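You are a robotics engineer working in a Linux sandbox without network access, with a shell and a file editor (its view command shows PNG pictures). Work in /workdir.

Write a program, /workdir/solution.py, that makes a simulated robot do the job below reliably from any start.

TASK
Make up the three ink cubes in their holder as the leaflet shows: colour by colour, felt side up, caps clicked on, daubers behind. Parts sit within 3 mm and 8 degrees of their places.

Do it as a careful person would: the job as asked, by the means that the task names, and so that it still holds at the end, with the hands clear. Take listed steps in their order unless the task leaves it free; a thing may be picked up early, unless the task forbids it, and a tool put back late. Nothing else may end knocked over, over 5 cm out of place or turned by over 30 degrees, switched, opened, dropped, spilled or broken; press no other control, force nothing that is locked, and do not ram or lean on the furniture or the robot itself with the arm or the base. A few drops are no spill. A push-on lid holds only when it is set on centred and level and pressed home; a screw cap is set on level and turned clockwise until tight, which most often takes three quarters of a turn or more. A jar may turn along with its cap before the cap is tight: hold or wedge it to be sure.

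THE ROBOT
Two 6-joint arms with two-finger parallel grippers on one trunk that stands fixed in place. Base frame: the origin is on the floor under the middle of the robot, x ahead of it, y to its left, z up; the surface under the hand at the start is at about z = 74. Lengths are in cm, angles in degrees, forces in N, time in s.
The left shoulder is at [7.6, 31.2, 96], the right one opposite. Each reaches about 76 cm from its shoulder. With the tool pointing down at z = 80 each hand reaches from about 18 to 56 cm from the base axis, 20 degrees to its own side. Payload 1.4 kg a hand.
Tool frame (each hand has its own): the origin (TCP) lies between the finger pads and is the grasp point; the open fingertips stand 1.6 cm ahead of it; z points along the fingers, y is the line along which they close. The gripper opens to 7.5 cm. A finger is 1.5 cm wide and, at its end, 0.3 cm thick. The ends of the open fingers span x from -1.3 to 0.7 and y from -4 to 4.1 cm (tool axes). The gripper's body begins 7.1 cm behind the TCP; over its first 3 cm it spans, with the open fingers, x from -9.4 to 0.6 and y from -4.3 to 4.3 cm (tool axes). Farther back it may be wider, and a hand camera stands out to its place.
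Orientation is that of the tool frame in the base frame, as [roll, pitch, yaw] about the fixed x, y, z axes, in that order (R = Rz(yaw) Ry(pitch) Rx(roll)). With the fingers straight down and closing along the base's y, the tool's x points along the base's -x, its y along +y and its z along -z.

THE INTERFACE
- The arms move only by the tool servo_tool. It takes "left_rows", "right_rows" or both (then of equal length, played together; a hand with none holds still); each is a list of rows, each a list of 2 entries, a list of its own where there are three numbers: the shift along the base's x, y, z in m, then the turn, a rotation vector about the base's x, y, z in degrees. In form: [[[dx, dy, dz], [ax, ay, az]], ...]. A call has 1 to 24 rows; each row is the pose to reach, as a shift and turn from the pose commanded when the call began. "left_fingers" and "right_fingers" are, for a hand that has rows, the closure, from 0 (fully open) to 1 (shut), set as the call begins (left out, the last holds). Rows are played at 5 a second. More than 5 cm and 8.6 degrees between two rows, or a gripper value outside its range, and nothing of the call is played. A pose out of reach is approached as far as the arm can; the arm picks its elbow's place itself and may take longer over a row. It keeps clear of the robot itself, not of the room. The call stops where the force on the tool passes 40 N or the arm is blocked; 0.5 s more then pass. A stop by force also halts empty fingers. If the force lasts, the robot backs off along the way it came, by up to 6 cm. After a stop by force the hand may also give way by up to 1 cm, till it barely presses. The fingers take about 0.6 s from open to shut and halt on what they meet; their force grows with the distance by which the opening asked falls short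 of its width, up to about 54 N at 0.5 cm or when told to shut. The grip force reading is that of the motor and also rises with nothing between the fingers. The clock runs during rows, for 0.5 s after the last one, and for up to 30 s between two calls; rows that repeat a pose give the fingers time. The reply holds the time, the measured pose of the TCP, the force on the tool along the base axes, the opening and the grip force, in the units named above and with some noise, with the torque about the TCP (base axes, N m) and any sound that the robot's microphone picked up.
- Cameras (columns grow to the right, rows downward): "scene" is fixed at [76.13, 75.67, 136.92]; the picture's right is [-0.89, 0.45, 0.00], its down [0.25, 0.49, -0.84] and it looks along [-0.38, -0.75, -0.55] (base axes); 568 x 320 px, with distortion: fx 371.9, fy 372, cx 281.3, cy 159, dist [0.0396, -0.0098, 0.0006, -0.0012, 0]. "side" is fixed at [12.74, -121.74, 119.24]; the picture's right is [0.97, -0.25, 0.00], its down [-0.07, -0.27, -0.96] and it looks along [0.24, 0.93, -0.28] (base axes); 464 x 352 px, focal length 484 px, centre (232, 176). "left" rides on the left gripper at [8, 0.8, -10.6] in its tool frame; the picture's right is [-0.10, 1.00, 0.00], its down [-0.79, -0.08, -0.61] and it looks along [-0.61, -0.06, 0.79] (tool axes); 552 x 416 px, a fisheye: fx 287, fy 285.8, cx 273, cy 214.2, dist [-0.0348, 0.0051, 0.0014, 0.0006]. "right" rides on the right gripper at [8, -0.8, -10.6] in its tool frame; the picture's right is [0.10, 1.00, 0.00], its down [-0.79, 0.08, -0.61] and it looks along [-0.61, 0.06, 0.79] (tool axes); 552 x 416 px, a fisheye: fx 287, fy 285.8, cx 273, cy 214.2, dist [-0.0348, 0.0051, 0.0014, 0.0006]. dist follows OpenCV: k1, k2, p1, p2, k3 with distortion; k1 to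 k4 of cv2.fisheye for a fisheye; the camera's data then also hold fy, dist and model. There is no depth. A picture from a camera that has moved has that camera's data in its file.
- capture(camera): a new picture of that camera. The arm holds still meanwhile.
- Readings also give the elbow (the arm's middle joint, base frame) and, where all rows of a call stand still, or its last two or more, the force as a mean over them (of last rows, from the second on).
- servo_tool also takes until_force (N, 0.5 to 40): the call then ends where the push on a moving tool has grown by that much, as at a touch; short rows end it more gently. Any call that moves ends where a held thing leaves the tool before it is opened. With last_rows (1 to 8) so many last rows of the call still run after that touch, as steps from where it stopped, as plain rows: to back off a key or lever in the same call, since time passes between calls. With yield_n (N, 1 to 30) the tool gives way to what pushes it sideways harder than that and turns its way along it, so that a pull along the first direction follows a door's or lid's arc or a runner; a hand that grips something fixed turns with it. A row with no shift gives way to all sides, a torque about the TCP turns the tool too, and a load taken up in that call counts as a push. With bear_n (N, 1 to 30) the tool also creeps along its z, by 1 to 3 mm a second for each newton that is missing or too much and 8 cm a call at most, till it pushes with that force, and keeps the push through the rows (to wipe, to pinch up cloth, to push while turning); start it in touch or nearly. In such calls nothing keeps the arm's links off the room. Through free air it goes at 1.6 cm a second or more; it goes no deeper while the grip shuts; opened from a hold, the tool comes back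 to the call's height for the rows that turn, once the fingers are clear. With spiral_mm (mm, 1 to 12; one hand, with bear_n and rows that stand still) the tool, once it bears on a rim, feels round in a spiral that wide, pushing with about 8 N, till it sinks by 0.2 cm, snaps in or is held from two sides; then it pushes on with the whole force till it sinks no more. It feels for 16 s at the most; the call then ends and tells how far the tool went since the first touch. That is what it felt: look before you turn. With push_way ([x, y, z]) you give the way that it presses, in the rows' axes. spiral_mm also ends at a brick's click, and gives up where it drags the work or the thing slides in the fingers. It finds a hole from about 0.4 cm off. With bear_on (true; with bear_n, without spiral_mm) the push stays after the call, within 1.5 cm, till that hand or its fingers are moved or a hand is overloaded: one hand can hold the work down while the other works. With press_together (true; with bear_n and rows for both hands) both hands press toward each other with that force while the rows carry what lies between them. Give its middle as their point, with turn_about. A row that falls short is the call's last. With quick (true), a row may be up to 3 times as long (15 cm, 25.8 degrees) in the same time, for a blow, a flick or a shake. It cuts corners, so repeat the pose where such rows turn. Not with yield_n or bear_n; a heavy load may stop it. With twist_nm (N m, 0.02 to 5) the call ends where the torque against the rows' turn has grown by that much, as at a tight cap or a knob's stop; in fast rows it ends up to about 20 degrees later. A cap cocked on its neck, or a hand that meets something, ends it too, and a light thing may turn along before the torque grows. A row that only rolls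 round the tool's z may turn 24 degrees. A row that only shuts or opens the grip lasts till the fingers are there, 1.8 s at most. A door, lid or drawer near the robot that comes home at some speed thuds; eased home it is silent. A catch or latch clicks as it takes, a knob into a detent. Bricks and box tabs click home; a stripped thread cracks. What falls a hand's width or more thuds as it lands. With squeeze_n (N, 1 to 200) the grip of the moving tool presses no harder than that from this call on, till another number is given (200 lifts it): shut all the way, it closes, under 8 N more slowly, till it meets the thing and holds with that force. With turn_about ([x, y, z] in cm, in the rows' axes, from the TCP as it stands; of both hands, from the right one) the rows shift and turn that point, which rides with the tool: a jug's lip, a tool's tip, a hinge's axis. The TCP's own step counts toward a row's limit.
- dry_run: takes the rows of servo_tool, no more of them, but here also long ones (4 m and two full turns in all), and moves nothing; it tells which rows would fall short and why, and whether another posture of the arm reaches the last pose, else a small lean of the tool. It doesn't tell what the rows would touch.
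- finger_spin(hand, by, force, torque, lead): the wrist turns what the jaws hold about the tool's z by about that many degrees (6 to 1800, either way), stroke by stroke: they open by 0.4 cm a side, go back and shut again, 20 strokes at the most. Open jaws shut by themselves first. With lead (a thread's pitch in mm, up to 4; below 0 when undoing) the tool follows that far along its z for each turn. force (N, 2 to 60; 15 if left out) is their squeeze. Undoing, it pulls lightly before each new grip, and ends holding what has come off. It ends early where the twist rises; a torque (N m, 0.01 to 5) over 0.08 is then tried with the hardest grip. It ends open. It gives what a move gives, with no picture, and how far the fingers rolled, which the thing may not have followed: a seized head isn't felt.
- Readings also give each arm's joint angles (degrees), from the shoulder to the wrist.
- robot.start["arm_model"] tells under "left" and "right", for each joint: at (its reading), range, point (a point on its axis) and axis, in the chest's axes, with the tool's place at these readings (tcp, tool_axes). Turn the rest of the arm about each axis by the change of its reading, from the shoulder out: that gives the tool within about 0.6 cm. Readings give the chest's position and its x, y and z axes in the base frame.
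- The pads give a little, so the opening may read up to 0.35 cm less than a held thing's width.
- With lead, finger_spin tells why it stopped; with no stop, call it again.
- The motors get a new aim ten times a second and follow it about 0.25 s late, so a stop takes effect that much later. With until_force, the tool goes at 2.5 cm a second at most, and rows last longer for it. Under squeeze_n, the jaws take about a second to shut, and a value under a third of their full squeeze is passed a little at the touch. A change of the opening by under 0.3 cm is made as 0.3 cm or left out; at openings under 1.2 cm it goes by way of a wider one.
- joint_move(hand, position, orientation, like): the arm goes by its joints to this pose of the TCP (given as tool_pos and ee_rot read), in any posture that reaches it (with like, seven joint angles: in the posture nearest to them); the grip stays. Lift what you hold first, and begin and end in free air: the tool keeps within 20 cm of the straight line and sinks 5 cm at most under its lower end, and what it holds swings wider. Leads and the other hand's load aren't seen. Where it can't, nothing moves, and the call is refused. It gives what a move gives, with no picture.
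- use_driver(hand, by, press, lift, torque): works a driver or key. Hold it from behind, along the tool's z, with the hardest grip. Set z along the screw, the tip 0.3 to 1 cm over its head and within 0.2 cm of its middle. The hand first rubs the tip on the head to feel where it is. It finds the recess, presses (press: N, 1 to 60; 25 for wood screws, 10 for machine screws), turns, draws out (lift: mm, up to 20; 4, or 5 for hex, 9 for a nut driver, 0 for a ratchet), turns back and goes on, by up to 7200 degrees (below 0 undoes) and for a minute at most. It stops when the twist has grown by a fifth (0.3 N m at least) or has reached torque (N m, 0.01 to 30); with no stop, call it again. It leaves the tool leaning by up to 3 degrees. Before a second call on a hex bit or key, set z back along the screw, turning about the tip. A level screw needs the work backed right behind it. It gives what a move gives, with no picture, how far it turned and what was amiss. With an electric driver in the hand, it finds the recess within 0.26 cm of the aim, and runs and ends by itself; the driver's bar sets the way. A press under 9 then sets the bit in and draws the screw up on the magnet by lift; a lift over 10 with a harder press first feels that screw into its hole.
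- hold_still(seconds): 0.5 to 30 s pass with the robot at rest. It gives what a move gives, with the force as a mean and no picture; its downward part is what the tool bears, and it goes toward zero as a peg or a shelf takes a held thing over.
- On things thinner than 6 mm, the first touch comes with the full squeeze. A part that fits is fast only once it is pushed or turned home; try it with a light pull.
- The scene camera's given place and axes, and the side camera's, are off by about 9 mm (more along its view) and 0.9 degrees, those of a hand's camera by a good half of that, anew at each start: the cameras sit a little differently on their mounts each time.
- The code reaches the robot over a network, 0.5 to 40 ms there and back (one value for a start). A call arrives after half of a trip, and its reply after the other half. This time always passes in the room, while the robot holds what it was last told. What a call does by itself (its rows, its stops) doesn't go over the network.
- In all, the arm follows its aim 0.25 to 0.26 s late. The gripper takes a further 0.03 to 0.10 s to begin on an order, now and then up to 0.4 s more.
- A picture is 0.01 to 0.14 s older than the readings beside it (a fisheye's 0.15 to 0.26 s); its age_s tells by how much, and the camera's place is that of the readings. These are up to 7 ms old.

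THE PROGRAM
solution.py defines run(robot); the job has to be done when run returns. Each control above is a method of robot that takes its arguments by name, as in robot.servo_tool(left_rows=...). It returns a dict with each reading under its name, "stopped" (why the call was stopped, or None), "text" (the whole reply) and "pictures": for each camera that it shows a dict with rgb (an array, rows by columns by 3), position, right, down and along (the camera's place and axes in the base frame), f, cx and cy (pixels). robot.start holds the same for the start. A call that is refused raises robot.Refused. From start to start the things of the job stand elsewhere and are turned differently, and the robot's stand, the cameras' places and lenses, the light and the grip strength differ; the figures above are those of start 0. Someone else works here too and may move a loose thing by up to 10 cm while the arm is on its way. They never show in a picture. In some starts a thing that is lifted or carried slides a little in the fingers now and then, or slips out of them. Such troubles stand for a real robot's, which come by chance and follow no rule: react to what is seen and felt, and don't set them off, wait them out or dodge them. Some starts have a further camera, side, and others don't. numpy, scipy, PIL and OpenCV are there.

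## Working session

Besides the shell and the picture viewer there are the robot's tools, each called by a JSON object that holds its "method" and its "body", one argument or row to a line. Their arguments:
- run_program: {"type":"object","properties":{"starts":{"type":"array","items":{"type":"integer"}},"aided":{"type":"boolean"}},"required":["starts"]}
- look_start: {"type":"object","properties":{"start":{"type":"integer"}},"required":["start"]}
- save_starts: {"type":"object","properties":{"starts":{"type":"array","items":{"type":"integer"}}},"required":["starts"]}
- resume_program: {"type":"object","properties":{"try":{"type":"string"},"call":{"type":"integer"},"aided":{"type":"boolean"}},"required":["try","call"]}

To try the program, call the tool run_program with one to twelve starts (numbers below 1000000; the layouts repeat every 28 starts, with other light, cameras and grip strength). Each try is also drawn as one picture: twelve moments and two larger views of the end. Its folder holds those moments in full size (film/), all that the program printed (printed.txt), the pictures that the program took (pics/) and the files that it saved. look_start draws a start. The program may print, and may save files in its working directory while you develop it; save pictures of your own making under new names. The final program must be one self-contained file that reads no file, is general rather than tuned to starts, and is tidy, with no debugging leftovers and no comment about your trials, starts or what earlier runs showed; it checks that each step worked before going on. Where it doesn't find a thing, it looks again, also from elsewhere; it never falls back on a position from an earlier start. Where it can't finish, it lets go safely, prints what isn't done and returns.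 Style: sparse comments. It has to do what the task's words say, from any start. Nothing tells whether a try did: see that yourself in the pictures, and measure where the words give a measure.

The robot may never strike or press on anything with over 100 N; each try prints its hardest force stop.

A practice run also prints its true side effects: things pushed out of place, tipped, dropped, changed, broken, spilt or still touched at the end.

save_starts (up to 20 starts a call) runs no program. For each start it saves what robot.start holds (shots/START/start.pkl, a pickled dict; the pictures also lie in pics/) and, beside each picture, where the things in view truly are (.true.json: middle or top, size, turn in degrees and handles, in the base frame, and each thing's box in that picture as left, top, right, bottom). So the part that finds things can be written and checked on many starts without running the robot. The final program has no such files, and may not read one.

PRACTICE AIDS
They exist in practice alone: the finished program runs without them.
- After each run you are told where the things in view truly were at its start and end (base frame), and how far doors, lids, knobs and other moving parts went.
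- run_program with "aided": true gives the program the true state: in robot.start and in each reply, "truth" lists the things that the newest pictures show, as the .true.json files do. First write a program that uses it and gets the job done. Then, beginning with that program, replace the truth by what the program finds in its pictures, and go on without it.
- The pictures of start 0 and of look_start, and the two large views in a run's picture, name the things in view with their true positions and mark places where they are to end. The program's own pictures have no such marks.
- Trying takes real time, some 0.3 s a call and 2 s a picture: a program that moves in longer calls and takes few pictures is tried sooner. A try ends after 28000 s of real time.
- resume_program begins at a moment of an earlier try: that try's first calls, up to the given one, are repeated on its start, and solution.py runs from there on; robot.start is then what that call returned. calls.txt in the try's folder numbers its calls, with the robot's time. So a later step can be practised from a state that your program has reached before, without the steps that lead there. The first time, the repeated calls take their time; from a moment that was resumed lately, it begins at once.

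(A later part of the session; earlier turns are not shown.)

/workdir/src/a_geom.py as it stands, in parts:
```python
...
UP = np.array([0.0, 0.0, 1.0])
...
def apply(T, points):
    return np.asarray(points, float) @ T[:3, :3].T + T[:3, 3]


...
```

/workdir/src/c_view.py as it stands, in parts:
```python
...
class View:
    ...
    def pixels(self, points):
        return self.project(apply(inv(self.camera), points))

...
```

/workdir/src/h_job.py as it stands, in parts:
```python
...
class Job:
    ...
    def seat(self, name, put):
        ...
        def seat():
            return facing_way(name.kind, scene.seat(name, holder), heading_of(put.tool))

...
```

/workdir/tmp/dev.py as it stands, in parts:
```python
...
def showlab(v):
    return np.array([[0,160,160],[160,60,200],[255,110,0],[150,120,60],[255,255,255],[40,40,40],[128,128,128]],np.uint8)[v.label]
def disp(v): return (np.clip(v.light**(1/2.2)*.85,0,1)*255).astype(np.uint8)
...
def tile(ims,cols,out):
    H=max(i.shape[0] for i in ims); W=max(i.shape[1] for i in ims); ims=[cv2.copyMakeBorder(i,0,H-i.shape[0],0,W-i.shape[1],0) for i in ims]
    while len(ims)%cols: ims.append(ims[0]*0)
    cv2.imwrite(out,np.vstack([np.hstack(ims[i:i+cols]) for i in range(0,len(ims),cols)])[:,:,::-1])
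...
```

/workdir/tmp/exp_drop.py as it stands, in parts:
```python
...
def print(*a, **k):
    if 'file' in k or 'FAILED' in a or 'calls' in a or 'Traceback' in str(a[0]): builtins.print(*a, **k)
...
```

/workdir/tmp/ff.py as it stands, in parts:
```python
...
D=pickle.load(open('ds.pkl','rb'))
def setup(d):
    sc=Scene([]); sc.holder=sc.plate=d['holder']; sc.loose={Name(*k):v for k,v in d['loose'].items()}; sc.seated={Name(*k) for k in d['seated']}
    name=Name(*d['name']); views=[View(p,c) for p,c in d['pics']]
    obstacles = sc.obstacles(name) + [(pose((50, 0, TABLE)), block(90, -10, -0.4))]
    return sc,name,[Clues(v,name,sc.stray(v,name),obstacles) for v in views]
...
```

```bash
cd /workdir; cat src/e_arm.py src/f_plan.py
```

```text
# ---------------------------------------------------------------- arms

UPPER, FORE, WRIST_LINK, ELBOW_BEND = 26.4, 25.22, 7.4, 13.76
WRIST = np.array([-4.4, 0.0, -16.63])
LOWEST = np.array([-100, -88, 29, -88, 2, -118])
HIGHEST = np.array([100, 118, 175, 88, 178, 118])
JOINT_LAG = np.array([0.08, 0.35, 0.15, 0.1, 0.1, 0.15])
STIFFNESS = np.array([75, 75, 75, 11, 11, 11])
TIP_CORNER = np.array([0.4, 0.1, 1.6])
# joint offsets, sag of three joints, shift and turn of the camera on its mount, shift of the arm's foot
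ERROR_SPREAD = np.r_[1, 2, 1.5, 3, 2.5, 3, [1.5] * 3, [0.5] * 6, [3] * 3]


def cross(a, b):
    return np.array([a[1] * b[2] - a[2] * b[1], a[2] * b[0] - a[0] * b[2], a[0] * b[1] - a[1] * b[0]])


def joints_for(side, T):
    """Joint angles for a tool pose; beyond reach, the elbow's angle goes on past its limit."""
    R = T[:3, :3]
    wrist = T[:3, 3] + R @ WRIST - (6, 30 * side, 96)
    swing = np.arctan2(wrist[1], wrist[0])
    out, across = np.array([np.cos(swing), np.sin(swing), 0]), np.array([-np.sin(swing), np.cos(swing), 0])
    z = R[:, 2]
    slope = np.arctan2(z[2], z @ out)
    normal = cross(across, np.cos(slope) * out + np.sin(slope) * UP)
    u, v = wrist @ out - 2 - WRIST_LINK * np.cos(slope), wrist[2] - WRIST_LINK * np.sin(slope)
    c = (u * u + v * v - UPPER ** 2 - FORE ** 2) / (2 * UPPER * FORE)
    bend = np.arccos(max(c, -1)) if c <= 1 else -np.arccosh(c)
    upper = np.arctan2(v, u) + np.arctan2(FORE * np.sin(bend), UPPER + FORE * np.cos(bend))
    elbow = bend + np.radians(ELBOW_BEND)
    return np.degrees([-side * swing, np.pi / 2 - upper, elbow, upper - elbow - slope, np.arccos(-side * z @ across),
                       side * np.arctan2(R[:, 0] @ cross(normal, z), R[:, 0] @ normal)])


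def forward(side, joints):
    """The tool's pose, and the weight's leverage on shoulder, elbow and wrist."""
    q = np.radians(joints)
    out = np.array([np.cos(q[0]), -side * np.sin(q[0]), 0])
    across = np.array([-out[1], out[0], 0])
    slopes = np.pi / 2 - q[1] + np.array([0, np.radians(ELBOW_BEND) - q[2], -q[2] - q[3]])
    links = np.outer(np.cos(slopes), out) + np.outer(np.sin(slopes), UP)
    z = links[2] * np.sin(q[4]) - side * across * np.cos(q[4])
    normal = cross(across, links[2])
    x = normal * np.cos(q[5]) + side * cross(normal, z) * np.sin(q[5])
    T = np.eye(4)
    T[:3, :3] = np.array([x, cross(z, x), z]).T
    T[:3, 3] = (6, 30 * side, 96) + 2 * out + (UPPER, FORE, WRIST_LINK) @ links - T[:3, :3] @ WRIST
    upper, fore, hand = np.cos(slopes) * (UPPER, FORE, WRIST_LINK) + (0, 0, 4.6 * z @ out)
    return T, np.array([(2.6 * upper + 1.9 * fore + hand) / 100, (1.9 * fore + hand) / 60, hand / 20])


def joint_margin(joints):
    return min((joints - LOWEST).min(), (HIGHEST - joints).min())


def limited(joints):
    """Joints kept in their range; an arm that can't stretch so far still points at its goal."""
    short = max(LOWEST[2] + 1 - joints[2], 0)
    return np.clip(joints + short * np.array([0, -0.5, 1, -0.5, 0, 0]), LOWEST + 1, HIGHEST - 0.5)


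def between(A, B, share):
    T = pose(turn=share * turn_of(B @ inv(A))) @ A
    T[:3, 3] = A[:3, 3] + share * (B[:3, 3] - A[:3, 3])
    return T


def gap(A, B):
    return np.linalg.norm(A[:3, 3] - B[:3, 3]), np.linalg.norm(turn_of(A @ inv(B)))


def eased(length):
    """Shares of a way, row by row, that start and stop gently; length counts rows at full speed."""
    for count in range(1, 25):
        rows = np.arange(1, count + 1)
        speeds = np.minimum(np.minimum(rows, rows[::-1]), 4) / 4
        if speeds.sum() >= length:
            break
    return np.cumsum(speeds) / speeds.sum()


class Arm:
    """One arm; poses given to it and by it are true ones, corrected by its calibration."""

    def __init__(self, robot, hand):
        self.robot, self.hand, self.side = robot, hand, SIDE[hand]
        self.take(robot.start)
        self.command = self.reading
        self.mount = inv(self.reading) @ camera_pose(robot.start['pictures'][hand])
        self.errors = np.zeros(len(ERROR_SPREAD))
        self.foot = np.array([6.0, 30 * self.side, 0])
        self.parked = self.snapped = self.halted = False

    def take(self, reply):
        self.reply, self.width = reply, reply[self.hand + '_width']
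        self.reading = pose(reply[self.hand + '_tool_pos'])
        self.reading[:3, :3] = Rotation.from_euler('xyz', reply[self.hand + '_ee_rot'], degrees=True).as_matrix()

    @property
    def tool(self):
        return self.true_tool(self.reading, self.errors)

    def joint_errors(self, joints, errors):
        return errors[:6] + np.r_[0, errors[6:9] * forward(self.side, joints)[1], 0, 0]

    def true_tool(self, reading, errors):
        joints = joints_for(self.side, reading)
        return shifted(forward(self.side, joints + self.joint_errors(joints, errors))[0], errors[15:])

    def true_mount(self, errors):
        return pose(errors[9:12]) @ self.mount @ pose(turn=errors[12:15])

    def true_camera(self, reading, errors):
        return self.true_tool(reading, errors) @ self.true_mount(errors)

    def true_joints(self, T):
        return joints_for(self.side, shifted(T, -self.errors[15:]))

    def joints(self, T):
        """The joint readings at which the tool is truly at T."""
        true = self.true_joints(T)
        return true - self.joint_errors(true - self.joint_errors(true, self.errors), self.errors)

    def margin(self, T):
        true = self.true_joints(T)
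        return min(joint_margin(true), joint_margin(true - self.errors[:6] - (0, 0, self.errors[7], 0, 0, 0)))

    def look(self):
        picture = self.robot.capture(camera=self.hand)['pictures'][self.hand]
        self.reading = camera_pose(picture) @ inv(self.mount)
        view = View(picture, self.true_camera(self.reading, self.errors))
        view.reading = self.reading
        view.index = len(_LOG) - 1  # dev
        return view

    def play(self, poses, **options):
        """Send commanded poses as rows; False if the arm was stopped on the way."""
        if 'opening' in options:
            options[self.hand + '_fingers'] = float(np.clip(1 - options.pop('opening') / 7.5, 0, 1))
        for first in range(0, len(poses), 24):
            chunk = poses[first:first + 24]
            rows = [[((T[:3, 3] - self.command[:3, 3]) / 100).tolist(), turn_of(T @ inv(self.command)).tolist()] for T in chunk]
            self.take(self.robot.servo_tool(**{self.hand + '_rows': rows}, **options))
            self.command = chunk[-1]
            self.snapped |= 'snap' in self.reply['text']
            if self.reply['stopped'] or 'out of reach' in self.reply['text']:
                self.command, self.halted = self.reading, True
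                return False
        return True

    def aim(self, joints):
        return forward(self.side, limited(joints))[0]

    def follow(self, joint_path, pace, **options):
        """Run through joint positions in even rows, and come to rest at the last."""
        poses, last = [], self.command
        for T in map(self.aim, joint_path):
            shift, turn = gap(last, T)
            count = int(max(shift / pace, turn / 8.0)) + 1
            poses += [between(last, T, (i + 1) / count) for i in range(count)]
            last = T
        return self.play(poses + poses[-1:], **options)

    def line(self, start, target):
        shift, turn = gap(start, target)
        count = int(max(shift / 1.5, turn / 7.0)) + 1
        return [self.joints(between(start, target, (i + 1) / count)) for i in range(count)]

    def glide(self, joint_path, pace, **options):
        """Follow a path through free air, eased in and out, for the soft joints overshoot."""
        self.parked = False
        path = np.array([limited(joints) for joints in [joints_for(self.side, self.command)] + joint_path])
        poses = [self.aim(joints) for joints in path]
        steps = np.c_[np.array(list(map(gap, poses, poses[1:]))) / (pace, 7.5), abs(np.diff(path, axis=0)) / (4, 3, 3.5, 6, 7, 7.5)]
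        marks = np.r_[0, np.cumsum(steps.max(1) + 1e-6)]
        legs = int(marks[-1] / 18) + 1
        for leg in range(legs):
            stops = (leg + np.r_[eased(marks[-1] / legs), 1, 1, 1]) * marks[-1] / legs
            if not self.play([self.aim([np.interp(stop, marks, angles) for angles in path.T]) for stop in stops], **options):
                raise Trouble(self.reply['stopped'] or 'a pose was out of reach')
        trace('      gap %.2f %.2f' % gap(self.command, self.reading), level=1 + (gap(self.command, self.reading)[0] < 0.7))  # dev
        if gap(self.command, self.reading)[0] > 2:
            raise Trouble('something is in the way')

    def move(self, target, pace=2.0, **options):
        """Go straight to the target, aiming past it by the joints' friction."""
        path = self.line(self.tool, target)
        way = path[-1] - joints_for(self.side, self.reading)
        self.glide([q + JOINT_LAG * np.clip(way / 0.5, -1, 1) for q in path], pace, **options)

    def recover(self):
        """Lift the hand clear. A stop leaves the robot's command off the reported pose, so find it again."""
        if self.tool[2, 3] < TABLE + 9:
            self.follow([self.joints(self.raised(self.tool, self.tool[2, 3] + 4))], 1)
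        for rise, share in ((1.5, 1), (-1.0, 0.5)) if self.halted else ():
            self.follow([joints_for(self.side, shifted(self.command, rise * UP))], 0.4)
            self.command = between(self.command, self.reading, share)
        self.halted = False

    def rise(self, height, **options):
        self.move(self.raised(self.tool, self.tool[2, 3] + height), **options)

    def reach(self, target, shift, turn, **options):
        """Every move ends a little off by chance, so go on until one ends near enough."""
        self.move(target, 1.0, **options)
        for _ in range(8):
            off = gap(self.tool, target)
            if off[0] < shift and off[1] < turn:
                return
            now, aim = joints_for(self.side, self.reading), joints_for(self.side, self.command)
            self.glide([aim + 0.6 * (self.joints(target) - now)], 1.0)
        trace('      unsettled %.2f %.2f' % gap(self.tool, target))  # dev
        if gap(self.tool, target)[0] > shift + 0.3:
            raise Trouble('something is in the way')

    def descend(self):
        """Go down till something bears the hand, which then stays behind its command."""
        start = self.tool
        for depth in np.arange(1.2, 10, 0.6):
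            going = self.follow([self.joints(shifted(start, -depth * UP))], 0.4)
            if not going or self.reading[2, 3] - self.command[2, 3] > 0.6:
                return
        raise Trouble('the table was not felt')

    def relax(self):
        self.follow([self.joints(self.tool)], 1)

    def pressing(self, T, force, point):
        """The joint aim at which the soft arm, held at T, pushes on a point with a force."""
        joints, point = self.joints(T), apply(inv(T), point)
        places = np.array([apply(forward(self.side, joints + 0.01 * e)[0], point) for e in np.eye(7, 6)])
        levers = (places[:6] - places[6]) / np.radians(0.01) / 100
        return joints + np.degrees(levers @ force / STIFFNESS)

    def travel(self, target, floor, **options):
        """Rise to the floor height, swing over by the joints and come down on the target."""
        if self.margin(target) < -3:
            raise Trouble('it is out of reach')
        above, over = self.raised(self.tool, floor), self.raised(target, floor)
        if gap(self.tool, above)[0] > 0.5:
            self.move(above)
        a, b = joints_for(self.side, above), joints_for(self.side, over)
        swing = [self.withdrawn(self.raised(forward(self.side, a + share * (b - a))[0], floor))
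                 for share in np.linspace(0, 1, 13)[1:-1]]
        self.glide([self.joints(T) for T in swing + [over]], 4.0, **options)
        if gap(over, target)[0] > 0.3:
            self.move(target)

    def park(self):
        if not self.parked:
            self.travel(hand_pose((25, 44 * self.side, 96), 0, 0), TABLE + 14)
            self.parked = True

    def outward(self, place):
        """The level direction from the arm's foot to a place."""
        return unit((place - self.foot) * (1, 1, 0))

    def raised(self, T, height):
        """T lifted to a height, and drawn back as far as the reach demands."""
        rise = height - T[2, 3]
        if rise <= 0:
            return T
        choices = [shifted(T, rise * (UP - k * self.outward(T[:3, 3]))) for k in np.arange(0, 0.8, 0.1)]
        return max(choices, key=lambda P: min(self.margin(P), 4))

    def withdrawn(self, T):
        """T drawn back from where the leaflet may stand."""
        way = self.outward(T[:3, 3])
        return shifted(T, -way * max(past_leaflet(apply(T, hand_points(7.5)), LEAFLET_FOOT), 0) / max(way[0], 0.5))

    def grip(self, opening, rows=4, **options):
        self.play([self.reading] * rows, opening=opening, **options)


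def camera_pose(picture):
    T = pose(picture['position'])
    T[:3, :3] = Rotation.from_matrix(np.array([picture['right'], picture['down'], picture['along']]).T).as_matrix()
    return T


def tip_points(width):
    return np.array([(TIP_CORNER + (0, width / 2, 0)) * (1, side, 1) for side in (-1, 1)])


def calibrate(arms, holder, sights, tips):
    """Fit the arms' errors and the holder's pose to (arm, view, holder fit) triples and to fingertip rays."""
    # whatever its turn, the TCP is known to lie near its reading
    usual = [(arm, hand_pose((x, y * arm.side, TABLE + 8), 0, x - 35)) for arm in arms for x in (35, 55) for y in (10, 42)]
    weights = [np.linalg.cholesky(inv(4 * inv(fit.information + np.eye(6)) + np.diag([0.08] * 3 + [0.12] * 3) ** 2)).T
               for _, _, fit in sights]

    def misses(x):
        errors = dict(zip(arms, x[3:].reshape(len(arms), -1)))
        H = upright(x[0], x[1], HOLDER_TOP, x[2])
        rows = [W @ twist(inv(arm.true_camera(view.reading, errors[arm]) @ fit.T) @ H)
                for (arm, view, fit), W in zip(sights, weights)]
        rows += [(unit(apply(inv(arm.true_mount(errors[arm])), tip_points(7.5))) - tips[arm]).ravel() / 0.002
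                 for arm in arms if arm in tips]
        rows += [(arm.true_tool(T, errors[arm]) - T)[:3, 3] / 0.5 for arm, T in usual]
        return np.concatenate(rows + [errors[arm] / ERROR_SPREAD for arm in arms])

    x = np.r_[holder[:2, 3], yaw_of(holder), np.concatenate([arm.errors for arm in arms])]
    x = least_squares(misses, x, loss='soft_l1', f_scale=2.5, max_nfev=15, ftol=1e-4).x
    for arm, errors in zip(arms, x[3:].reshape(len(arms), -1)):
        arm.errors = errors
    return upright(x[0], x[1], HOLDER_TOP, x[2])


# ---------------------------------------------------------------- planning grips

GRIP_LEVEL = {'base': 1.0, 'felt': 0.95, 'cap': 0.65, 'dauber': 2.6}
SEAT_LEVEL = {'base': -0.75, 'felt': 0.65, 'cap': 0.9, 'dauber': -0.7}
ENTRY_LEVEL = {'base': 0.0, 'felt': 1.35, 'cap': 1.35, 'dauber': 0.0}
CARRY_LEVEL = TABLE + 7.0
LEAFLET_FOOT = 64.0
LEANS = (-38, 44)
TRUNK = np.array([[-30, -60, 0], [17.0, 60, 86.2]])

Grip = namedtuple('Grip', 'cost tool opening')


def finger_points():
    """One finger's skin in the tool's frame, with y counted from its pad."""
    points = []
    for z in (1.6, 1.1, 0.6, 0, -0.7, -1.5, -2.4, -3.4, -4.5, -5.7, -7.1):
        back = np.interp(-z, (-1.6, -0.3, 7.1), (-0.5, -1.3, -9.4))
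        thick = np.interp(-z, (-1.6, 0.2, 7.1), (0.3, 0.65, 2.8))
        points += [(x, y, z) for x in np.linspace(back, 0.55, int((0.55 - back) / 0.8) + 2) for y in (0, thick)]
    return np.array(points)


def box_points(xs, ys, zs):
    return np.array([(x, y, z) for x in np.linspace(*xs) for y in np.linspace(*ys) for z in np.linspace(*zs)])


FINGER = finger_points()
PALM = np.vstack([box_points((-9.4, 0.6, 3), (-4.3, 4.3, 3), (-10, -7.1, 2)), box_points((-8.5, 0, 2), (-4, 4, 2), (-21, -15, 2)),
                  box_points((6.8, 10.2, 3), (-2.6, 2.6, 4), (-13.2, -9.8, 3))])


def hand_points(opening):
    finger = FINGER + (0, opening / 2, 0)
    return np.vstack([finger, finger * (1, -1, 1), PALM])


def grip_pose(kind, yaw, pitch):
    """The tool's pose in the frame of the part it grips."""
    lean = np.radians(pitch)
    height = GRIP_LEVEL[kind] + 1.6 * np.cos(lean) + 0.5 * abs(np.sin(lean))
    return upright(0, 0, 0, yaw) @ hand_pose((-0.9 * np.sin(lean), 0, height), 0, pitch)


def touch_pose(spot, heading, pitch, roll=0):
    """The tool's pose with the tips of its shut fingers on a spot."""
    T = hand_pose((0, 0, 0), heading, pitch) @ pose(turn=(0, 0, roll))
    return shifted(T, spot - apply(T, (0.4 * np.cos(np.radians(roll)), 0, 1.6)))


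def past_leaflet(points, foot):
    """How far points reach through the plane of a leaflet that leans back from its foot."""
    return (points[:, 0] - foot - 0.45 * (points[:, 2] - TABLE)).max()


def clearance(tool, opening, obstacles):
    """The hand's least distance from the obstacles, all the way down to this pose."""
    points = apply(tool, hand_points(opening))
    least = min(points[-len(PALM):, 2].min() - TABLE - 1, distance_to(TRUNK, points).min(),
                1 - past_leaflet(points, max(LEAFLET_FOOT, tool[0, 3] + 4)))
    for T, box in obstacles:
        if np.linalg.norm(T[:2, 3] - tool[:2, 3]) < 32:
            distances = distance_to(box, apply(inv(T), points))
            least = min(least, distances.min(), distances[-len(PALM):].min() - 0.7)
    return least


def best_grip(arm, kind, part, pitch, obstacles, rooms, liking=lambda tool: 0, yaws=None):
    """The cheapest way to have the hand on a part at this pitch, or None; rooms are spare openings to try."""
    best = None
    for yaw in yaws or range(0, 360, 15 if kind == 'dauber' else 90):
        tool = part @ grip_pose(kind, yaw, pitch)
        margin = min(arm.margin(tool), arm.margin(shifted(tool, 2.5 * UP)))
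        if margin < 6:
            continue
        strain = 20 / margin + 0.004 * abs(joints_for(arm.side, tool)[4:] - (90, 0)).sum() + liking(tool)
        if best and strain > best.cost:
            continue
        for room in rooms:
            opening = SHAPES[kind].width + room
            free = clearance(tool, opening, obstacles)
            cost = strain + 1.5 * (rooms[0] - room) + 4 * max(0.7 - free, 0)
            if free > 0.15 and (best is None or cost < best.cost):
                best = Grip(cost, tool, opening)
            if free > 0.7:
                break
    return best


def landing(pitch):
    """For the hand's pitch on the upright part: the least quarter turns at which the part can be put down,
    the hand's pitch then, and the tilt that is left."""
    for face in (0, 90, -90, 180, -180):
        lean = np.clip(pitch - face, *LEANS)
        if abs(pitch - face - lean) < 16:
            return face, lean, abs(pitch - face - lean)


def stands(T):
    return tilt_of(T) < 12 and T[2, 3] < TABLE + 0.9


def heading_of(tool):
    """The level direction in which the hand faces, from its closing line."""
    return np.degrees(np.arctan2(-tool[0, 1], tool[1, 1]))


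def bearing(way):
    return np.degrees(np.arctan2(way[1], way[0]))


def facing_way(kind, T, heading):
    """The same part, with its x axis on the side nearest to a heading."""
    turn = heading - yaw_of(T)
    return T @ upright(0, 0, 0, turn if kind == 'dauber' else 90 * round(turn / 90))


def look_pose(spot, yaw, pitch, distance):
    """A tool pose that has a spot in the free half of the picture."""
    T = hand_pose((0, 0, 0), yaw, pitch)
    return shifted(T, spot - apply(T, np.array([8, 0, -10.6]) + distance * np.array([-0.42, 0, 0.91])))
```

```bash
cd /workdir; cat src/h_job.py
```

```text
# ---------------------------------------------------------------- the job

ORDER = [Name(colour, kind) for kind in KINDS for colour in COLOURS]
SQUEEZE = 30
ATTEMPTS = 20
PRESSES = range(8, 40, 3)
# half width, tilt about each axis, distance kept from the walls, and pull against them (N)
DIP = {'base': (2.0, 5, 0.3, 1.6), 'felt': (1.4, 6, 0.28, 1.2), 'cap': (1.75, 4, -0.17, -1.2), 'dauber': (0.7, 7, 0.25, 1.2)}
SUNK = {'base': 0.45, 'felt': 0.45, 'cap': 0.33, 'dauber': 0.4}

Route = namedtuple('Route', 'cost arm take put')


class Job:
    def __init__(self, robot):
        self.robot = robot
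        self.arms = [Arm(robot, hand) for hand in SIDE]
        self.scene = Scene(self.arms)
        self.held, self.sure = None, False
        self.last_place = None
        self.clicked = set()
        self.tried = []

    def use(self, arm):
        self.scene.use(arm)
        self.arm = arm
        return arm

    def done(self, name):
        return name in self.scene.seated and (name.kind != 'cap' or name in self.clicked)

    # ------------------------------------------------------------ planning

    def seat_grips(self, name):
        """The (arm, pitch, grip) that can seat a part without leaning the hand more than needed."""
        goal = self.scene.seat(name)
        around = [(T, box) for T, box in self.scene.parts(name) if gap(T, goal)[0] > 2]
        grips = [(arm, pitch, best_grip(arm, name.kind, goal, pitch, around, (0.8,), lambda T: abs(heading_of(T)) / 90))
                 for pitch in range(0, 46, 5) for arm in self.arms]
        grips = [choice for choice in grips if choice[2]]
        if not grips:
            raise Trouble('its seat is out of reach')
        return [choice for choice in grips if choice[1] <= max(30, grips[0][1] + 5)]

    def retries(self, tool):
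        """The cost of a grip for being like those that were tried before."""
        return 1.5 * sum(shift < 2 and turn < 8 for shift, turn in (gap(tool, T) for T in self.tried))

    def route(self, name, start, puts):
        """The cheapest way to take a part for one of the (arm, pitch, grip) that put it somewhere, or None."""
        obstacles, routes = self.scene.obstacles(name), []
        for arm, pitch, put in puts:
            take = best_grip(arm, name.kind, start, pitch, obstacles, (1.8, 1.2, 0.7), self.retries)
            if take:
                routes.append(Route(take.cost + (put.cost if put else 0) + abs(pitch) / 15, arm, take, put))
        return min(routes, key=lambda route: route.cost, default=None)

    def fetch_route(self, name, start, pitches):
        """Any way to take a part, or None."""
        return self.route(name, start, [(arm, pitch, None) for arm in self.arms for pitch in pitches])

    def staging_grip(self, name, face, pitch):
        """The tool pose that sets a part down where it is easy to take for its seat, or for another quarter turn."""
        arm, scene, puts, obstacles = self.arm, self.scene, self.seat_grips(name), self.scene.obstacles(name)
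        seater = min(puts, key=lambda choice: choice[2].cost + choice[1] / 15)[0]
        spots, room = scene.free_spots(name)
        strain = sum(abs(np.linalg.norm((spots - a.foot)[:, :2], axis=1) - 42).clip(5) for a in (arm, seater))
        for spot in spots[np.argsort(strain - 3 * room.clip(0, 8))]:
            goal = upright(*spot, bearing(arm.outward(spot)))
            for yaws in ((90,), (270,)) if face else (None,):
                grips = [best_grip(arm, name.kind, goal, lean, obstacles, (1.5,), yaws=yaws) for lean in (pitch, *LEANS * bool(face))]
                if all(put and put.cost < 4 for put in grips) and (face or self.route(name, goal, puts)):
                    return grips[0].tool
        raise Trouble('there is no room to set it down')

    def rescue_route(self, name):
        """The way to take a fallen part that gets it nearest to upright."""
        T, shape, obstacles = self.scene.loose[name], SHAPES[name.kind], self.scene.obstacles(name)
        middle, routes = apply(T, (shape.height / 2 - 0.2 * (name.kind == 'base')) * UP), []
        axes = [unit(cross(UP, T[:3, 2]))] if name.kind == 'dauber' else T[:3, :2].T
        yaws = [bearing(axis) + side for axis in axes if abs(axis[2]) < 0.55 for side in (-90, 90)]

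        def liking(tool):
            face, _, tilt = landing(pitch_of(inv(T) @ tool))
            return abs(face) / 15 + tilt / 5 + abs(pitch_of(tool)) / 15 + self.retries(tool)

        for rise in (0, 0.3, 0.6, 0.9):
            frame = pose((*middle[:2], max(middle[2] - 0.5, TABLE + 0.5) + rise - GRIP_LEVEL[name.kind]))
            for arm in self.arms:
                for pitch in np.linspace(*LEANS, 15):
                    take = best_grip(arm, name.kind, frame, pitch, obstacles, (2.8, 2, 1.2), liking, yaws)
                    if take:
                        routes.append(Route(take.cost + 3 * rise, arm, take, None))
        if not routes:
            raise Trouble('it lies out of reach')
        return min(routes, key=lambda route: route.cost)

    # ------------------------------------------------------------ taking and setting down

    def pick(self, name, route):
        arm, take, scene, shape = self.use(route.arm), route.take, self.scene, SHAPES[name.kind]
        heading, pitch = heading_of(take.tool), pitch_of(take.tool)
        trace('  pick', arm.hand, take.tool[:3, 3], 'heading %.0f pitch %.0f open %.1f cost %.1f' % (heading, pitch, take.opening, route.cost))  # dev
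        self.tried.append(take.tool)
        arm.travel(arm.raised(take.tool, take.tool[2, 3] + 5), CARRY_LEVEL + 2, opening=7.5)
        for rise in (shape.height - GRIP_LEVEL[name.kind] + 0.8, 0):
            part = facing_way(name.kind, scene.sight(arm, name), heading)
            target = part @ grip_pose(name.kind, 0, pitch)
            shift, turn = gap(target, take.tool)
            if shift > 2.5 or turn > 20 or arm.margin(target) < 2 or clearance(target, take.opening, scene.obstacles(name)) < 0.02:
                self.tried.pop()
                raise Trouble('the grip has to be planned anew')
            arm.reach(arm.raised(target, target[2, 3] + rise), 0.3 if rise else 0.15, 0.8, opening=take.opening)
        self.close(name, take.opening)
        del scene.loose[name]
        self.held = inv(arm.tool) @ upright(*part[:3, 3], heading_of(arm.tool))
        self.held[1, 3] = 0
        arm.rise(4)
        self.feel(name, arm.look(), (0.2, 0.15, 0.12, 0.5, 0.7, 0.8), (8, 5, 3, 1.5, 1.5, 1.5))

    def close(self, name, opening):
        self.sure = False
        self.arm.grip(0, 6, squeeze_n=SQUEEZE)
        if not self.holds(name):
            self.arm.grip(opening)
            raise Trouble('the grip missed')

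    def holds(self, name):
        return abs(self.arm.width + 0.08 - SHAPES[name.kind].width) < 0.3

    def feel(self, name, view, sigma, spans):
        """Measure how the part sits between the fingers, where it may have slid."""
        if not self.holds(name):
            raise Trouble('it slipped out')
        expected = self.arm.tool @ self.held
        kept = fit_part(view, name, expected, sigma, spans=spans)
        slid = fit_part(view, name, expected, (0.5, 0.1, 0.5, 1, 6, 1), spans=(14, 10, 8, 5, 3, 1.5, 1.5, 1.5))
        fit = slid if slid.share > kept.share + 0.1 else kept
        trace('   held', kept.found, kept.sought, twist(inv(expected) @ kept.T), '| slid', slid.found, slid.sought, twist(inv(expected) @ slid.T), 'SLID' * (fit is slid), 'w', self.arm.width, level=1 + (kept.share > 0.85))  # dev
        if fit.found < 12 or fit.share < 0.65:
            raise Trouble('it sits oddly in the fingers')
        self.held, self.sure = inv(self.arm.tool) @ fit.T, True

    def rescue(self, name):
        """Take a part that has fallen over or lies on the holder."""
        _, arm, take, _ = self.rescue_route(name)
        self.use(arm)
        self.tried.append(take.tool)
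        part = self.scene.loose.pop(name)
        trace('  rescue', arm.hand, take.tool[:3, 3], 'heading %.0f pitch %.0f open %.1f' % (heading_of(take.tool), pitch_of(take.tool), take.opening), np.array(landing(pitch_of(inv(part) @ take.tool))))  # dev
        arm.travel(arm.raised(take.tool, take.tool[2, 3] + 3.5), CARRY_LEVEL + 3, opening=take.opening)
        arm.reach(take.tool, 0.25, 1.5)
        self.close(name, take.opening)
        self.held = inv(arm.tool) @ part
        arm.rise(4)

    def above(self, name, tool, level):
        """The tool pose shifted so that the held part's lowest point is at a level."""
        return shifted(tool, (level - SHAPES[name.kind].lowest(tool @ self.held)) * UP)

    def carry(self, name, tool):
        self.arm.travel(tool, self.above(name, tool, CARRY_LEVEL)[2, 3])

    def lower(self, name):
        """Put the held part on what is under it and let go."""
        self.arm.descend()
        part = self.arm.tool @ self.held
        trace('   lowered', part[:3, 3], 'tilt %.1f' % tilt_of(part))  # dev
        self.release(name, 1.5)
        if self.sure and stands(part):
            self.scene.loose[name] = upright(*part[:2, 3], TABLE, yaw_of(part))

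    def release(self, name, room):
        arm = self.arm
        arm.relax()
        arm.grip(SHAPES[name.kind].width + room)
        self.lose(name)
        arm.rise(4)

    def lose(self, name):
        self.last_place, self.held = SHAPES[name.kind].centre(self.arm.tool @ self.held), None

    def set_down(self, name):
        for _ in range(3):
            tool = self.staging_grip(name, *landing(pitch_of(inv(self.held)))[:2])
            trace('  set down', self.arm.hand, tool[:3, 3], 'heading %.0f pitch %.0f' % (heading_of(tool), pitch_of(tool)))  # dev
            self.carry(name, self.above(name, tool, TABLE + 5.5))
            self.scene.note(self.arm.look())
            self.scene.loose.pop(name, None)
            spot = SHAPES[name.kind].centre(tool @ self.held)
            if all(distance_to(box, apply(inv(T), spot)) > 3 for T, box in self.scene.obstacles(name)):
                self.arm.move(self.above(name, tool, TABLE + 2))
                return self.lower(name)
        raise Trouble('there is no room to set it down')

    def drag(self, name):
        """Draw a part that no grip fits to a better place, in short strokes of the shut fingers."""
        scene = self.scene
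        spot = scene.loose[name][:3, 3]
        arm = self.use(scene.nearest_arm(spot))
        trace('  drag', arm.hand, spot)  # dev
        above = scene.close_look(arm, spot, 0, 0, (21, 26, 32, 40, 50))
        if above is None:
            raise Trouble('it is out of reach')
        scene.look_from(arm, above)
        for _ in range(8):
            start = scene.sight(arm, name)
            route = self.fetch_route(name, start, range(-10, 36, 5))
            if route and route.cost < 6:
                return
            shift, tool = self.stroke(name)
            trace('   by', shift, tool[:3, 3], 'pitch %.0f' % (180 - tilt_of(tool)))  # dev
            if np.linalg.norm((tool - arm.tool)[:2, 3]) > 6 or gap(tool, arm.tool)[1] > 30 or arm.width > 1:
                arm.travel(arm.raised(tool, tool[2, 3] + 5), CARRY_LEVEL + 2, opening=0)
                continue
            arm.move(arm.raised(tool, arm.tool[2, 3]))
            arm.reach(shifted(tool, 1.7 * UP), 0.25, 1.0)
            arm.follow([arm.joints(tool)], 0.4)
            arm.follow(arm.line(tool, shifted(tool, shift)), 0.4)
            arm.relax()
            scene.loose[name] = shifted(start, 0.7 * shift)
            arm.rise(4)

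    def stroke(self, name):
        """A shift toward where a part can be taken, and the tool's pose with the fingertips hooked on it."""
        arm, shape, start, obstacles = self.arm, SHAPES[name.kind], self.scene.loose[name], self.scene.obstacles(name)
        outward, ways = arm.outward(start[:3, 3]), []
        roll = -90 * np.sign(start[1, 3])
        for turn in range(-180, 180, 30):
            way = -upright(0, 0, 0, turn)[:3, :3] @ outward
            behind = -1.2 if name.kind == 'base' else shape.width / 2 / abs(way @ start[:3, :3]).max()
            edge = apply(start, (shape.height - 0.8) * UP) - way * behind
            tools = (touch_pose(edge - slack * way, bearing(outward), pitch, roll * (pitch > 25))
                     for slack in (0.7, 0.3, -0.2) for pitch in range(6, 67, 4))
            tool = next((T for T in tools if arm.margin(T) > 4 and clearance(T, 0, obstacles) > 0.3), None)
            for length in () if tool is None else (2.5, 5, 7.5, 10):
                end = shifted(start, length * way)
                room = min(distance_to(box, apply(inv(T), end[:3, 3] + UP)) for T, box in obstacles)
                if room < 0.7 * shape.width or clearance(shifted(tool, length * way), 0, obstacles) < 0.3:
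                    break
                route = self.fetch_route(name, end, (0, 10, 20, 30))
                ways.append((route.cost + length / 2 if route else 30 + length * way @ outward, 3 * way, tool))
        if not ways:
            raise Trouble('it is out of reach or hemmed in')
        return min(ways, key=lambda way: way[0])[1:]

    # ------------------------------------------------------------ seating

    def seat(self, name, put):
        arm, scene, shape = self.arm, self.scene, SHAPES[name.kind]
        holder, depth = scene.holder, ENTRY_LEVEL[name.kind] - SEAT_LEVEL[name.kind]

        def seat():
            return facing_way(name.kind, scene.seat(name, holder), heading_of(put.tool))

        def bearings(view, spread):
            found = scene.local_holder(view, holder, spread, [(arm.tool @ self.held, shape.box)])
            if found is None:
                raise Trouble('the holder is not seen well')
            return found

        trace('  seat', arm.hand, 'heading %.0f margin %.0f' % (heading_of(put.tool), arm.margin(put.tool)), 'tip', '%.2f' % apply(inv(self.held), (0.5, 0, 1.6))[2])  # dev
        if apply(inv(self.held), (0.5, 0, 1.6))[2] < depth - 0.3:
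            raise Trouble('it is held too low')
        self.carry(name, shifted(seat(), (depth + 2.2) * UP) @ inv(self.held))
        arm.snapped = False
        for _ in range(3):
            view = arm.look()
            self.feel(name, view, (0.05, 0.05, 0.05, 0.3, 0.3, 0.3), (1.5,) * 3)
            holder = bearings(view, 0.6)
            self.insert(name, seat(), depth)
            holder = bearings(arm.look(), 0.3)
            offset = inv(seat()) @ arm.tool @ self.held
            trace('   sunk', twist(offset))  # dev
            if not self.holds(name):
                raise Trouble('it slipped out')
            if offset[2, 3] < SUNK[name.kind] and tilt_of(offset) < 3.5 or arm.snapped:
                break
            arm.relax()
            arm.move(shifted(seat(), (depth + 2.2) * UP) @ inv(self.held))
        else:
            raise Trouble('it does not go in')
        self.release(name, 0.8)
        scene.seated.add(name)
        if arm.snapped:
            self.clicked.add(name)
        if scene.seated_height(name, [scene.aligned(arm.look(), holder)]) > PROUD:
            trace('   DOUBT')  # dev
            scene.seated.remove(name)

    def insert(self, name, seat, depth):
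        """Dip one corner into the opening, draw it against two walls, and stand the part up as it sinks."""
        arm, (half, tilt, inset, pull) = self.arm, DIP[name.kind]
        square = inv(seat) @ self.scene.holder
        way = square[:3, :3] @ np.r_[np.sign(apply(inv(self.scene.holder), arm.foot)[:2]), 0]

        def tool_at(inset, level, tilt):
            part = pose(way * (half - inset) + level * UP, tilt * cross(UP, way)) @ pose(-way * half)
            return seat @ part @ inv(self.held)

        def push(*steps):
            path = [arm.pressing(tool_at(*place), seat[:3, :3] @ (way * side - UP * down), apply(seat, place[1] * UP))
                    for *place, side, down in steps]
            if not arm.follow(path, 0.5):
                raise Trouble(arm.reply['stopped'] or 'its seat is out of reach')
            trace('      push', twist(inv(seat) @ arm.tool @ self.held), 'corner', apply(inv(seat) @ arm.tool @ self.held, way * half) - way * half - (0, 0, depth), level=2)  # dev

        arm.reach(tool_at(inset, depth + 0.3, tilt), 0.12, 0.6)
        push((inset, depth - 0.2, tilt, 0, 1.2))
        push((0, depth - 0.3, tilt, pull, 1.5))
        push((0, max(depth - 0.55, 0), tilt / 2, pull, 2.5), (0, 0, 0, pull / 2, 3), (0, 0, 0, 0, 4))

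    def press(self, name):
        """Push a cap home with the shut fingers."""
        scene, height = self.scene, SHAPES['cap'].height
        spot = apply(scene.seat(name), height * UP)
        choices = [(pitch - 6 * (arm is self.arm), arm, bearing(arm.outward(spot)), pitch)
                   for arm in self.arms for pitch in range(8, 45, 3)]
        _, arm, heading, pitch = min((c for c in choices if c[1].margin(touch_pose(spot, *c[2:])) > 12), key=lambda c: c[0])
        self.use(arm)
        trace('  press', arm.hand, 'pitch', pitch)  # dev
        arm.travel(touch_pose(spot + 3 * UP, heading, pitch), CARRY_LEVEL + 1, opening=0)
        holder = scene.local_holder(arm.look(), scene.holder, 0.6)
        if holder is None:
            raise Trouble('the holder is not seen well')
        spot = apply(scene.seat(name, holder), (height + 0.2) * UP)
        tool = touch_pose(spot, heading, pitch)
        arm.reach(shifted(tool, 0.4 * UP), 0.2, 0.8)
        arm.snapped = False
        arm.follow([arm.pressing(tool, -2 * UP, spot)], 0.4)
        for force in PRESSES:
            going = arm.follow([arm.pressing(tool, -force * UP, spot)], 1.0)
            trace('      force', force, arm.reply[arm.hand + '_contact_force'], twist(inv(tool) @ arm.tool), level=1 + (going and not arm.snapped))  # dev
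            if arm.snapped or not going:
                break
        arm.follow([arm.joints(shifted(tool, 0.5 * UP))], 2)
        arm.rise(3)
        arm.move(shifted(tool, 3 * UP))
        if scene.seated_height(name, [scene.aligned(arm.look(), holder)]) > 0.08 and not arm.snapped:
            scene.seated.remove(name)
            raise Trouble('it did not click')
        self.clicked.add(name)

    # ------------------------------------------------------------ the whole

    def advance(self, name):
        """Take the next step that brings a part toward its seat."""
        scene = self.scene
        if self.held is not None:
            self.set_down(name)
        elif name in scene.seated:
            self.press(name)
        elif name not in scene.loose:
            scene.search(name, self.last_place)
        else:
            self.last_place = SHAPES[name.kind].centre(scene.loose[name])
            self.clicked.discard(name)
            if not stands(scene.loose[name]):
                return self.rescue(name)
            route = self.route(name, scene.loose[name], self.seat_grips(name))
            fetch = route or self.fetch_route(name, scene.loose[name], range(-10, 46, 5))
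            if not fetch:
                return self.drag(name)
            self.pick(name, fetch)
            if route:
                self.seat(name, route.put)

    def attempt(self, title, step, *args):
        """Do a step; if it goes wrong, say so and get the hands clear."""
        try:
            step(*args)
        except (Trouble, self.robot.Refused) as trouble:
            print(f'{title}: {trouble}')
            trace('  TROUBLE', trouble)  # dev
            for arm in self.arms:
                arm.recover()

    def install(self, name):
        title = ' '.join(name)
        mark = len(_TRACE); trace(*name)  # dev
        self.last_place, self.scene.plate, self.tried = self.scene.seat(name)[:3, 3], self.scene.holder, []
        for _ in range(ATTEMPTS):
            self.attempt(title, self.advance, name)
            if self.held is not None and not self.holds(name):
                self.lose(name)
            if self.done(name):
                return True
            if sum('TROUBLE' in line for line in _TRACE[mark:]) > 7: break  # dev
        if self.held is not None:
            self.attempt(title, self.set_down, name)
        if self.held is not None:
            self.attempt(title, self.lower, name)
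        return False

    def install_all(self):
        return all(self.install(name) for name in ORDER if not self.done(name))

    def work(self):
        self.attempt('survey', self.scene.survey)
        if self.scene.plate is not None and self.install_all():
            self.attempt('inspection', self.scene.inspect)
            self.install_all()
        for arm in self.arms:
            self.attempt('parking', arm.park)
        left = [' '.join(name) for name in ORDER if not self.done(name)]
        if left:
            print('Not done:', ', '.join(left))


def run(robot):
    Job(robot).work()
```

```bash
cd /workdir/tmp; time OMP_NUM_THREADS=1 OPENBLAS_NUM_THREADS=1 timeout 560 python ff.py
```

```text
real	9m20.017s
user	0m0.394s
sys	0m0.358s
```

```bash
cd /workdir/tmp; ps aux --sort=-%cpu | head -8; cat dev.py; ls -la ds.pkl; free -g
```

```text
USER       PID %CPU %MEM    VSZ   RSS TTY      STAT START   TIME COMMAND
root         1  0.4  0.3  66276 13732 ?        S<Ll 13:05   1:48 /process_api --firecracker-init --addr 0.0.0.0:2024 --max-ws-buffer-size 32768 --block-local-connections --log-vsock-port 5002 --control-vsock-port 5001 --listen-vsock-port 2024 --tcp-readiness-only --auth-required
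root      2523  0.4  0.0      0     0 ?        I    14:28   1:16 [kdamond.0]
root      6582  0.0  0.0      0     0 ?        I    18:59   0:00 [kworker/0:0-virtio_vsock]
root        15  0.0  0.0      0     0 ?        I    13:05   0:04 [rcu_preempt]
root        43  0.0  0.0      0     0 ?        SN   13:05   0:02 [khugepaged]
import glob,sys,pickle,json
_src=''.join(open(f).read() for f in sorted(glob.glob('/workdir/src/[a-z]_*.py')))
exec(compile(_src,'sol','exec'))
def trace(*a,level=1): pass
np.set_printoptions(precision=2,suppress=True,linewidth=170)
from common import load,truth
def campose(p):
    T=np.eye(4); u,_,v=np.linalg.svd(np.array([p['right'],p['down'],p['along']]).T); T[:3,:3]=u@v; T[:3,3]=p['position']; return T
def tkey(n):
    w=n.split(); return Name(w[0],{'base':'base','insert':'felt','cap':'cap','dauber':'dauber'}.get(w[-1]))
def tpose(t): return upright(t['centre'][0],t['centre'][1],t['foot_top_z'][0],t['yaw'])
def showlab(v):
    return np.array([[0,160,160],[160,60,200],[255,110,0],[150,120,60],[255,255,255],[40,40,40],[128,128,128]],np.uint8)[v.label]
def disp(v): return (np.clip(v.light**(1/2.2)*.85,0,1)*255).astype(np.uint8)
def crop_fit(v,T,measure,half=60,z=3,span=1.5,centre=(0,0,1)):
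    pts,tg,n,w,_=measure(T,span); px=v.project(apply(T,pts)); c=np.rint(v.project(apply(T,[centre]))[0])
    M=np.array([[-z,0,(c[0]+half)*z],[0,-z,(c[1]+half)*z]],float); im=cv2.warpAffine(disp(v),M,(2*half*z,2*half*z),flags=cv2.INTER_CUBIC)
    for p,t,ww in zip(px,tg,w):
        cv2.circle(im,tuple(np.rint((M[:,:2]@p+M[:,2])*16).astype(int)),16,(0,255,0) if ww>0 and np.linalg.norm(p-t)<.45*span else (255,0,0) if ww>0 else (0,0,255),-1,cv2.LINE_AA,4)
    return im
def tile(ims,cols,out):
    H=max(i.shape[0] for i in ims); W=max(i.shape[1] for i in ims); ims=[cv2.copyMakeBorder(i,0,H-i.shape[0],0,W-i.shape[1],0) for i in ims]
    while len(ims)%cols: ims.append(ims[0]*0)
    cv2.imwrite(out,np.vstack([np.hstack(ims[i:i+cols]) for i in range(0,len(ims),cols)])[:,:,::-1])
def rlog(run): return pickle.load(open(f'/workdir/runs/{run}/log.pkl','rb'))
def rpose(r,h):
    T=pose(r[h+'_tool_pos']); T[:3,:3]=Rotation.from_euler('xyz',r[h+'_ee_rot'],degrees=True).as_matrix(); return T
def moves(L):
    cmd={h:rpose(L[0][2],h) for h in SIDE}; prev=L[0][2]
    for i,(n,k,r) in enumerate(L):
        if n!='servo_tool': continue
        for h in SIDE:
            if h+'_rows' in k:
                d,a=k[h+'_rows'][-1]; c0=cmd[h]; c=pose(turn=a)@c0; c[:3,3]=c0[:3,3]+np.array(d)*100; cmd[h]=c
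                if r['stopped'] or 'bear_n' in k: cmd[h]=rpose(r,h)
                yield i,h,k,c0,c,prev,r
        prev=r
def fits(run): return pickle.load(open(f'/workdir/runs/{run}/fits.pkl','rb'))
def fview(L,f): return View(L[f['i']][2]['pictures'][f['hand']],f['camera'])
-rw-r--r-- 1 agent agent 504904192 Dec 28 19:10 ds.pkl
               total        used        free      shared  buff/cache   available
Mem:               3           0           3           0           0           3
Swap:              0           0           0
```

```bash
cd /workdir/tmp; time OMP_NUM_THREADS=1 OPENBLAS_NUM_THREADS=1 timeout 300 python ff.py "k in (9,40,63,93,97,128,130,131)"
```

```text
9 felt MISS BAD  tilt 180 z 74.7 err [1.1 2.6 2.1] dy 0 teal felt white 57 filled -14 -6/148 -6/0 -6/180 -7/180 -8/1
63 felt  BAD  tilt 16 z 77.8 err [-0.7  0.8 -1. ] dy 5 orange felt white 135 filled 2 -3/0 -5/0 -8/180 -9/180 -9/18
97 felt  BAD inseat tilt 0 z 77.4 err [-1.2 -1.1 -0.7] dy 8 teal felt white 114 filled 3 -2/0 -4/164 -6/0 -7/180 -8/180 
130 felt MISS BAD  tilt 90 z 75.4 err [10.3 -5.5  1.3] dy 0 purple felt white 31 filled -12 1/0 -2/7 -3/104 -3/74 -3/12 
131 felt MISS BAD  tilt 90 z 75.4 err [ 11.6 -12.5   1.3] dy 0 purple felt white 27 filled -12 -3/102 -5/0 -5/0 -5/111 -5/1
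bad 2 of 8 time 4.8 {'base': [47, 63], 'felt': [14], 'cap': [], 'dauber': []}
real	0m27.034s
user	0m48.607s
sys	0m1.409s
```

```bash
cd /workdir/tmp; cat > v1.py <<'E'
from ff import *
ims=[]
for k in map(int,sys.argv[1:]):
    d=D[k]; sc,name,clues=setup(d); S=sc.seat(name); print(k,d.get('run'),d['name'],d['truth'],S[:3,3])
    for c in clues:
        v=c.view; p=np.rint(v.pixels(S[:3,3]+UP)); half=45; z=3
        M=np.array([[-z,0,(p[0]+half)*z],[0,-z,(p[1]+half)*z]],float)
        for im in (disp(v),showlab(v)):
            im=cv2.warpAffine(im,M,(2*half*z,2*half*z),flags=cv2.INTER_NEAREST)
            q=v.pixels(apply(S,[(2,2,.85),(2,-2,.85),(-2,-2,.85),(-2,2,.85)]))@M[:,:2].T+M[:,2]
            cv2.polylines(im,[np.int32(q)],True,(0,255,0),1); ims.append(im)
tile(ims,6,'a.png')
E
python v1.py 97 63 93 40
```

```text
97 026_start13 ('teal', 'felt') {'name': 'teal felt insert', 'centre': [46.8, -22.6, 77.4], 'size': [2.8, 2.8, 1.5], 'yaw': -90.0, 'tilt': 0, 'foot_top_z': [76.7, 78.2]} [ 46.81 -22.67  76.65]
63 026_start10 ('orange', 'felt') {'name': 'orange felt insert', 'centre': [46.7, 7.5, 77.8], 'size': [2.8, 2.8, 1.5], 'yaw': 179.0, 'tilt': 16, 'foot_top_z': [76.7, 78.9]} [46.96  7.48 76.65]
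93 026_start13 ('orange', 'base') {'name': 'orange cube base', 'centre': [46.8, -7.8, 76.7], 'size': [4.0, 4.0, 2.1], 'yaw': -91.0, 'tilt': 12, 'foot_top_z': [75.3, 78.1]} [46.94 -7.67 75.25]
40 026_start10 ('teal', 'base') {'name': 'teal cube base', 'centre': [46.9, -6.8, 77.0], 'size': [4.0, 4.0, 2.1], 'yaw': -6.0, 'tilt': 8, 'foot_top_z': [75.6, 78.4]} [46.95 -7.52 75.25]
```

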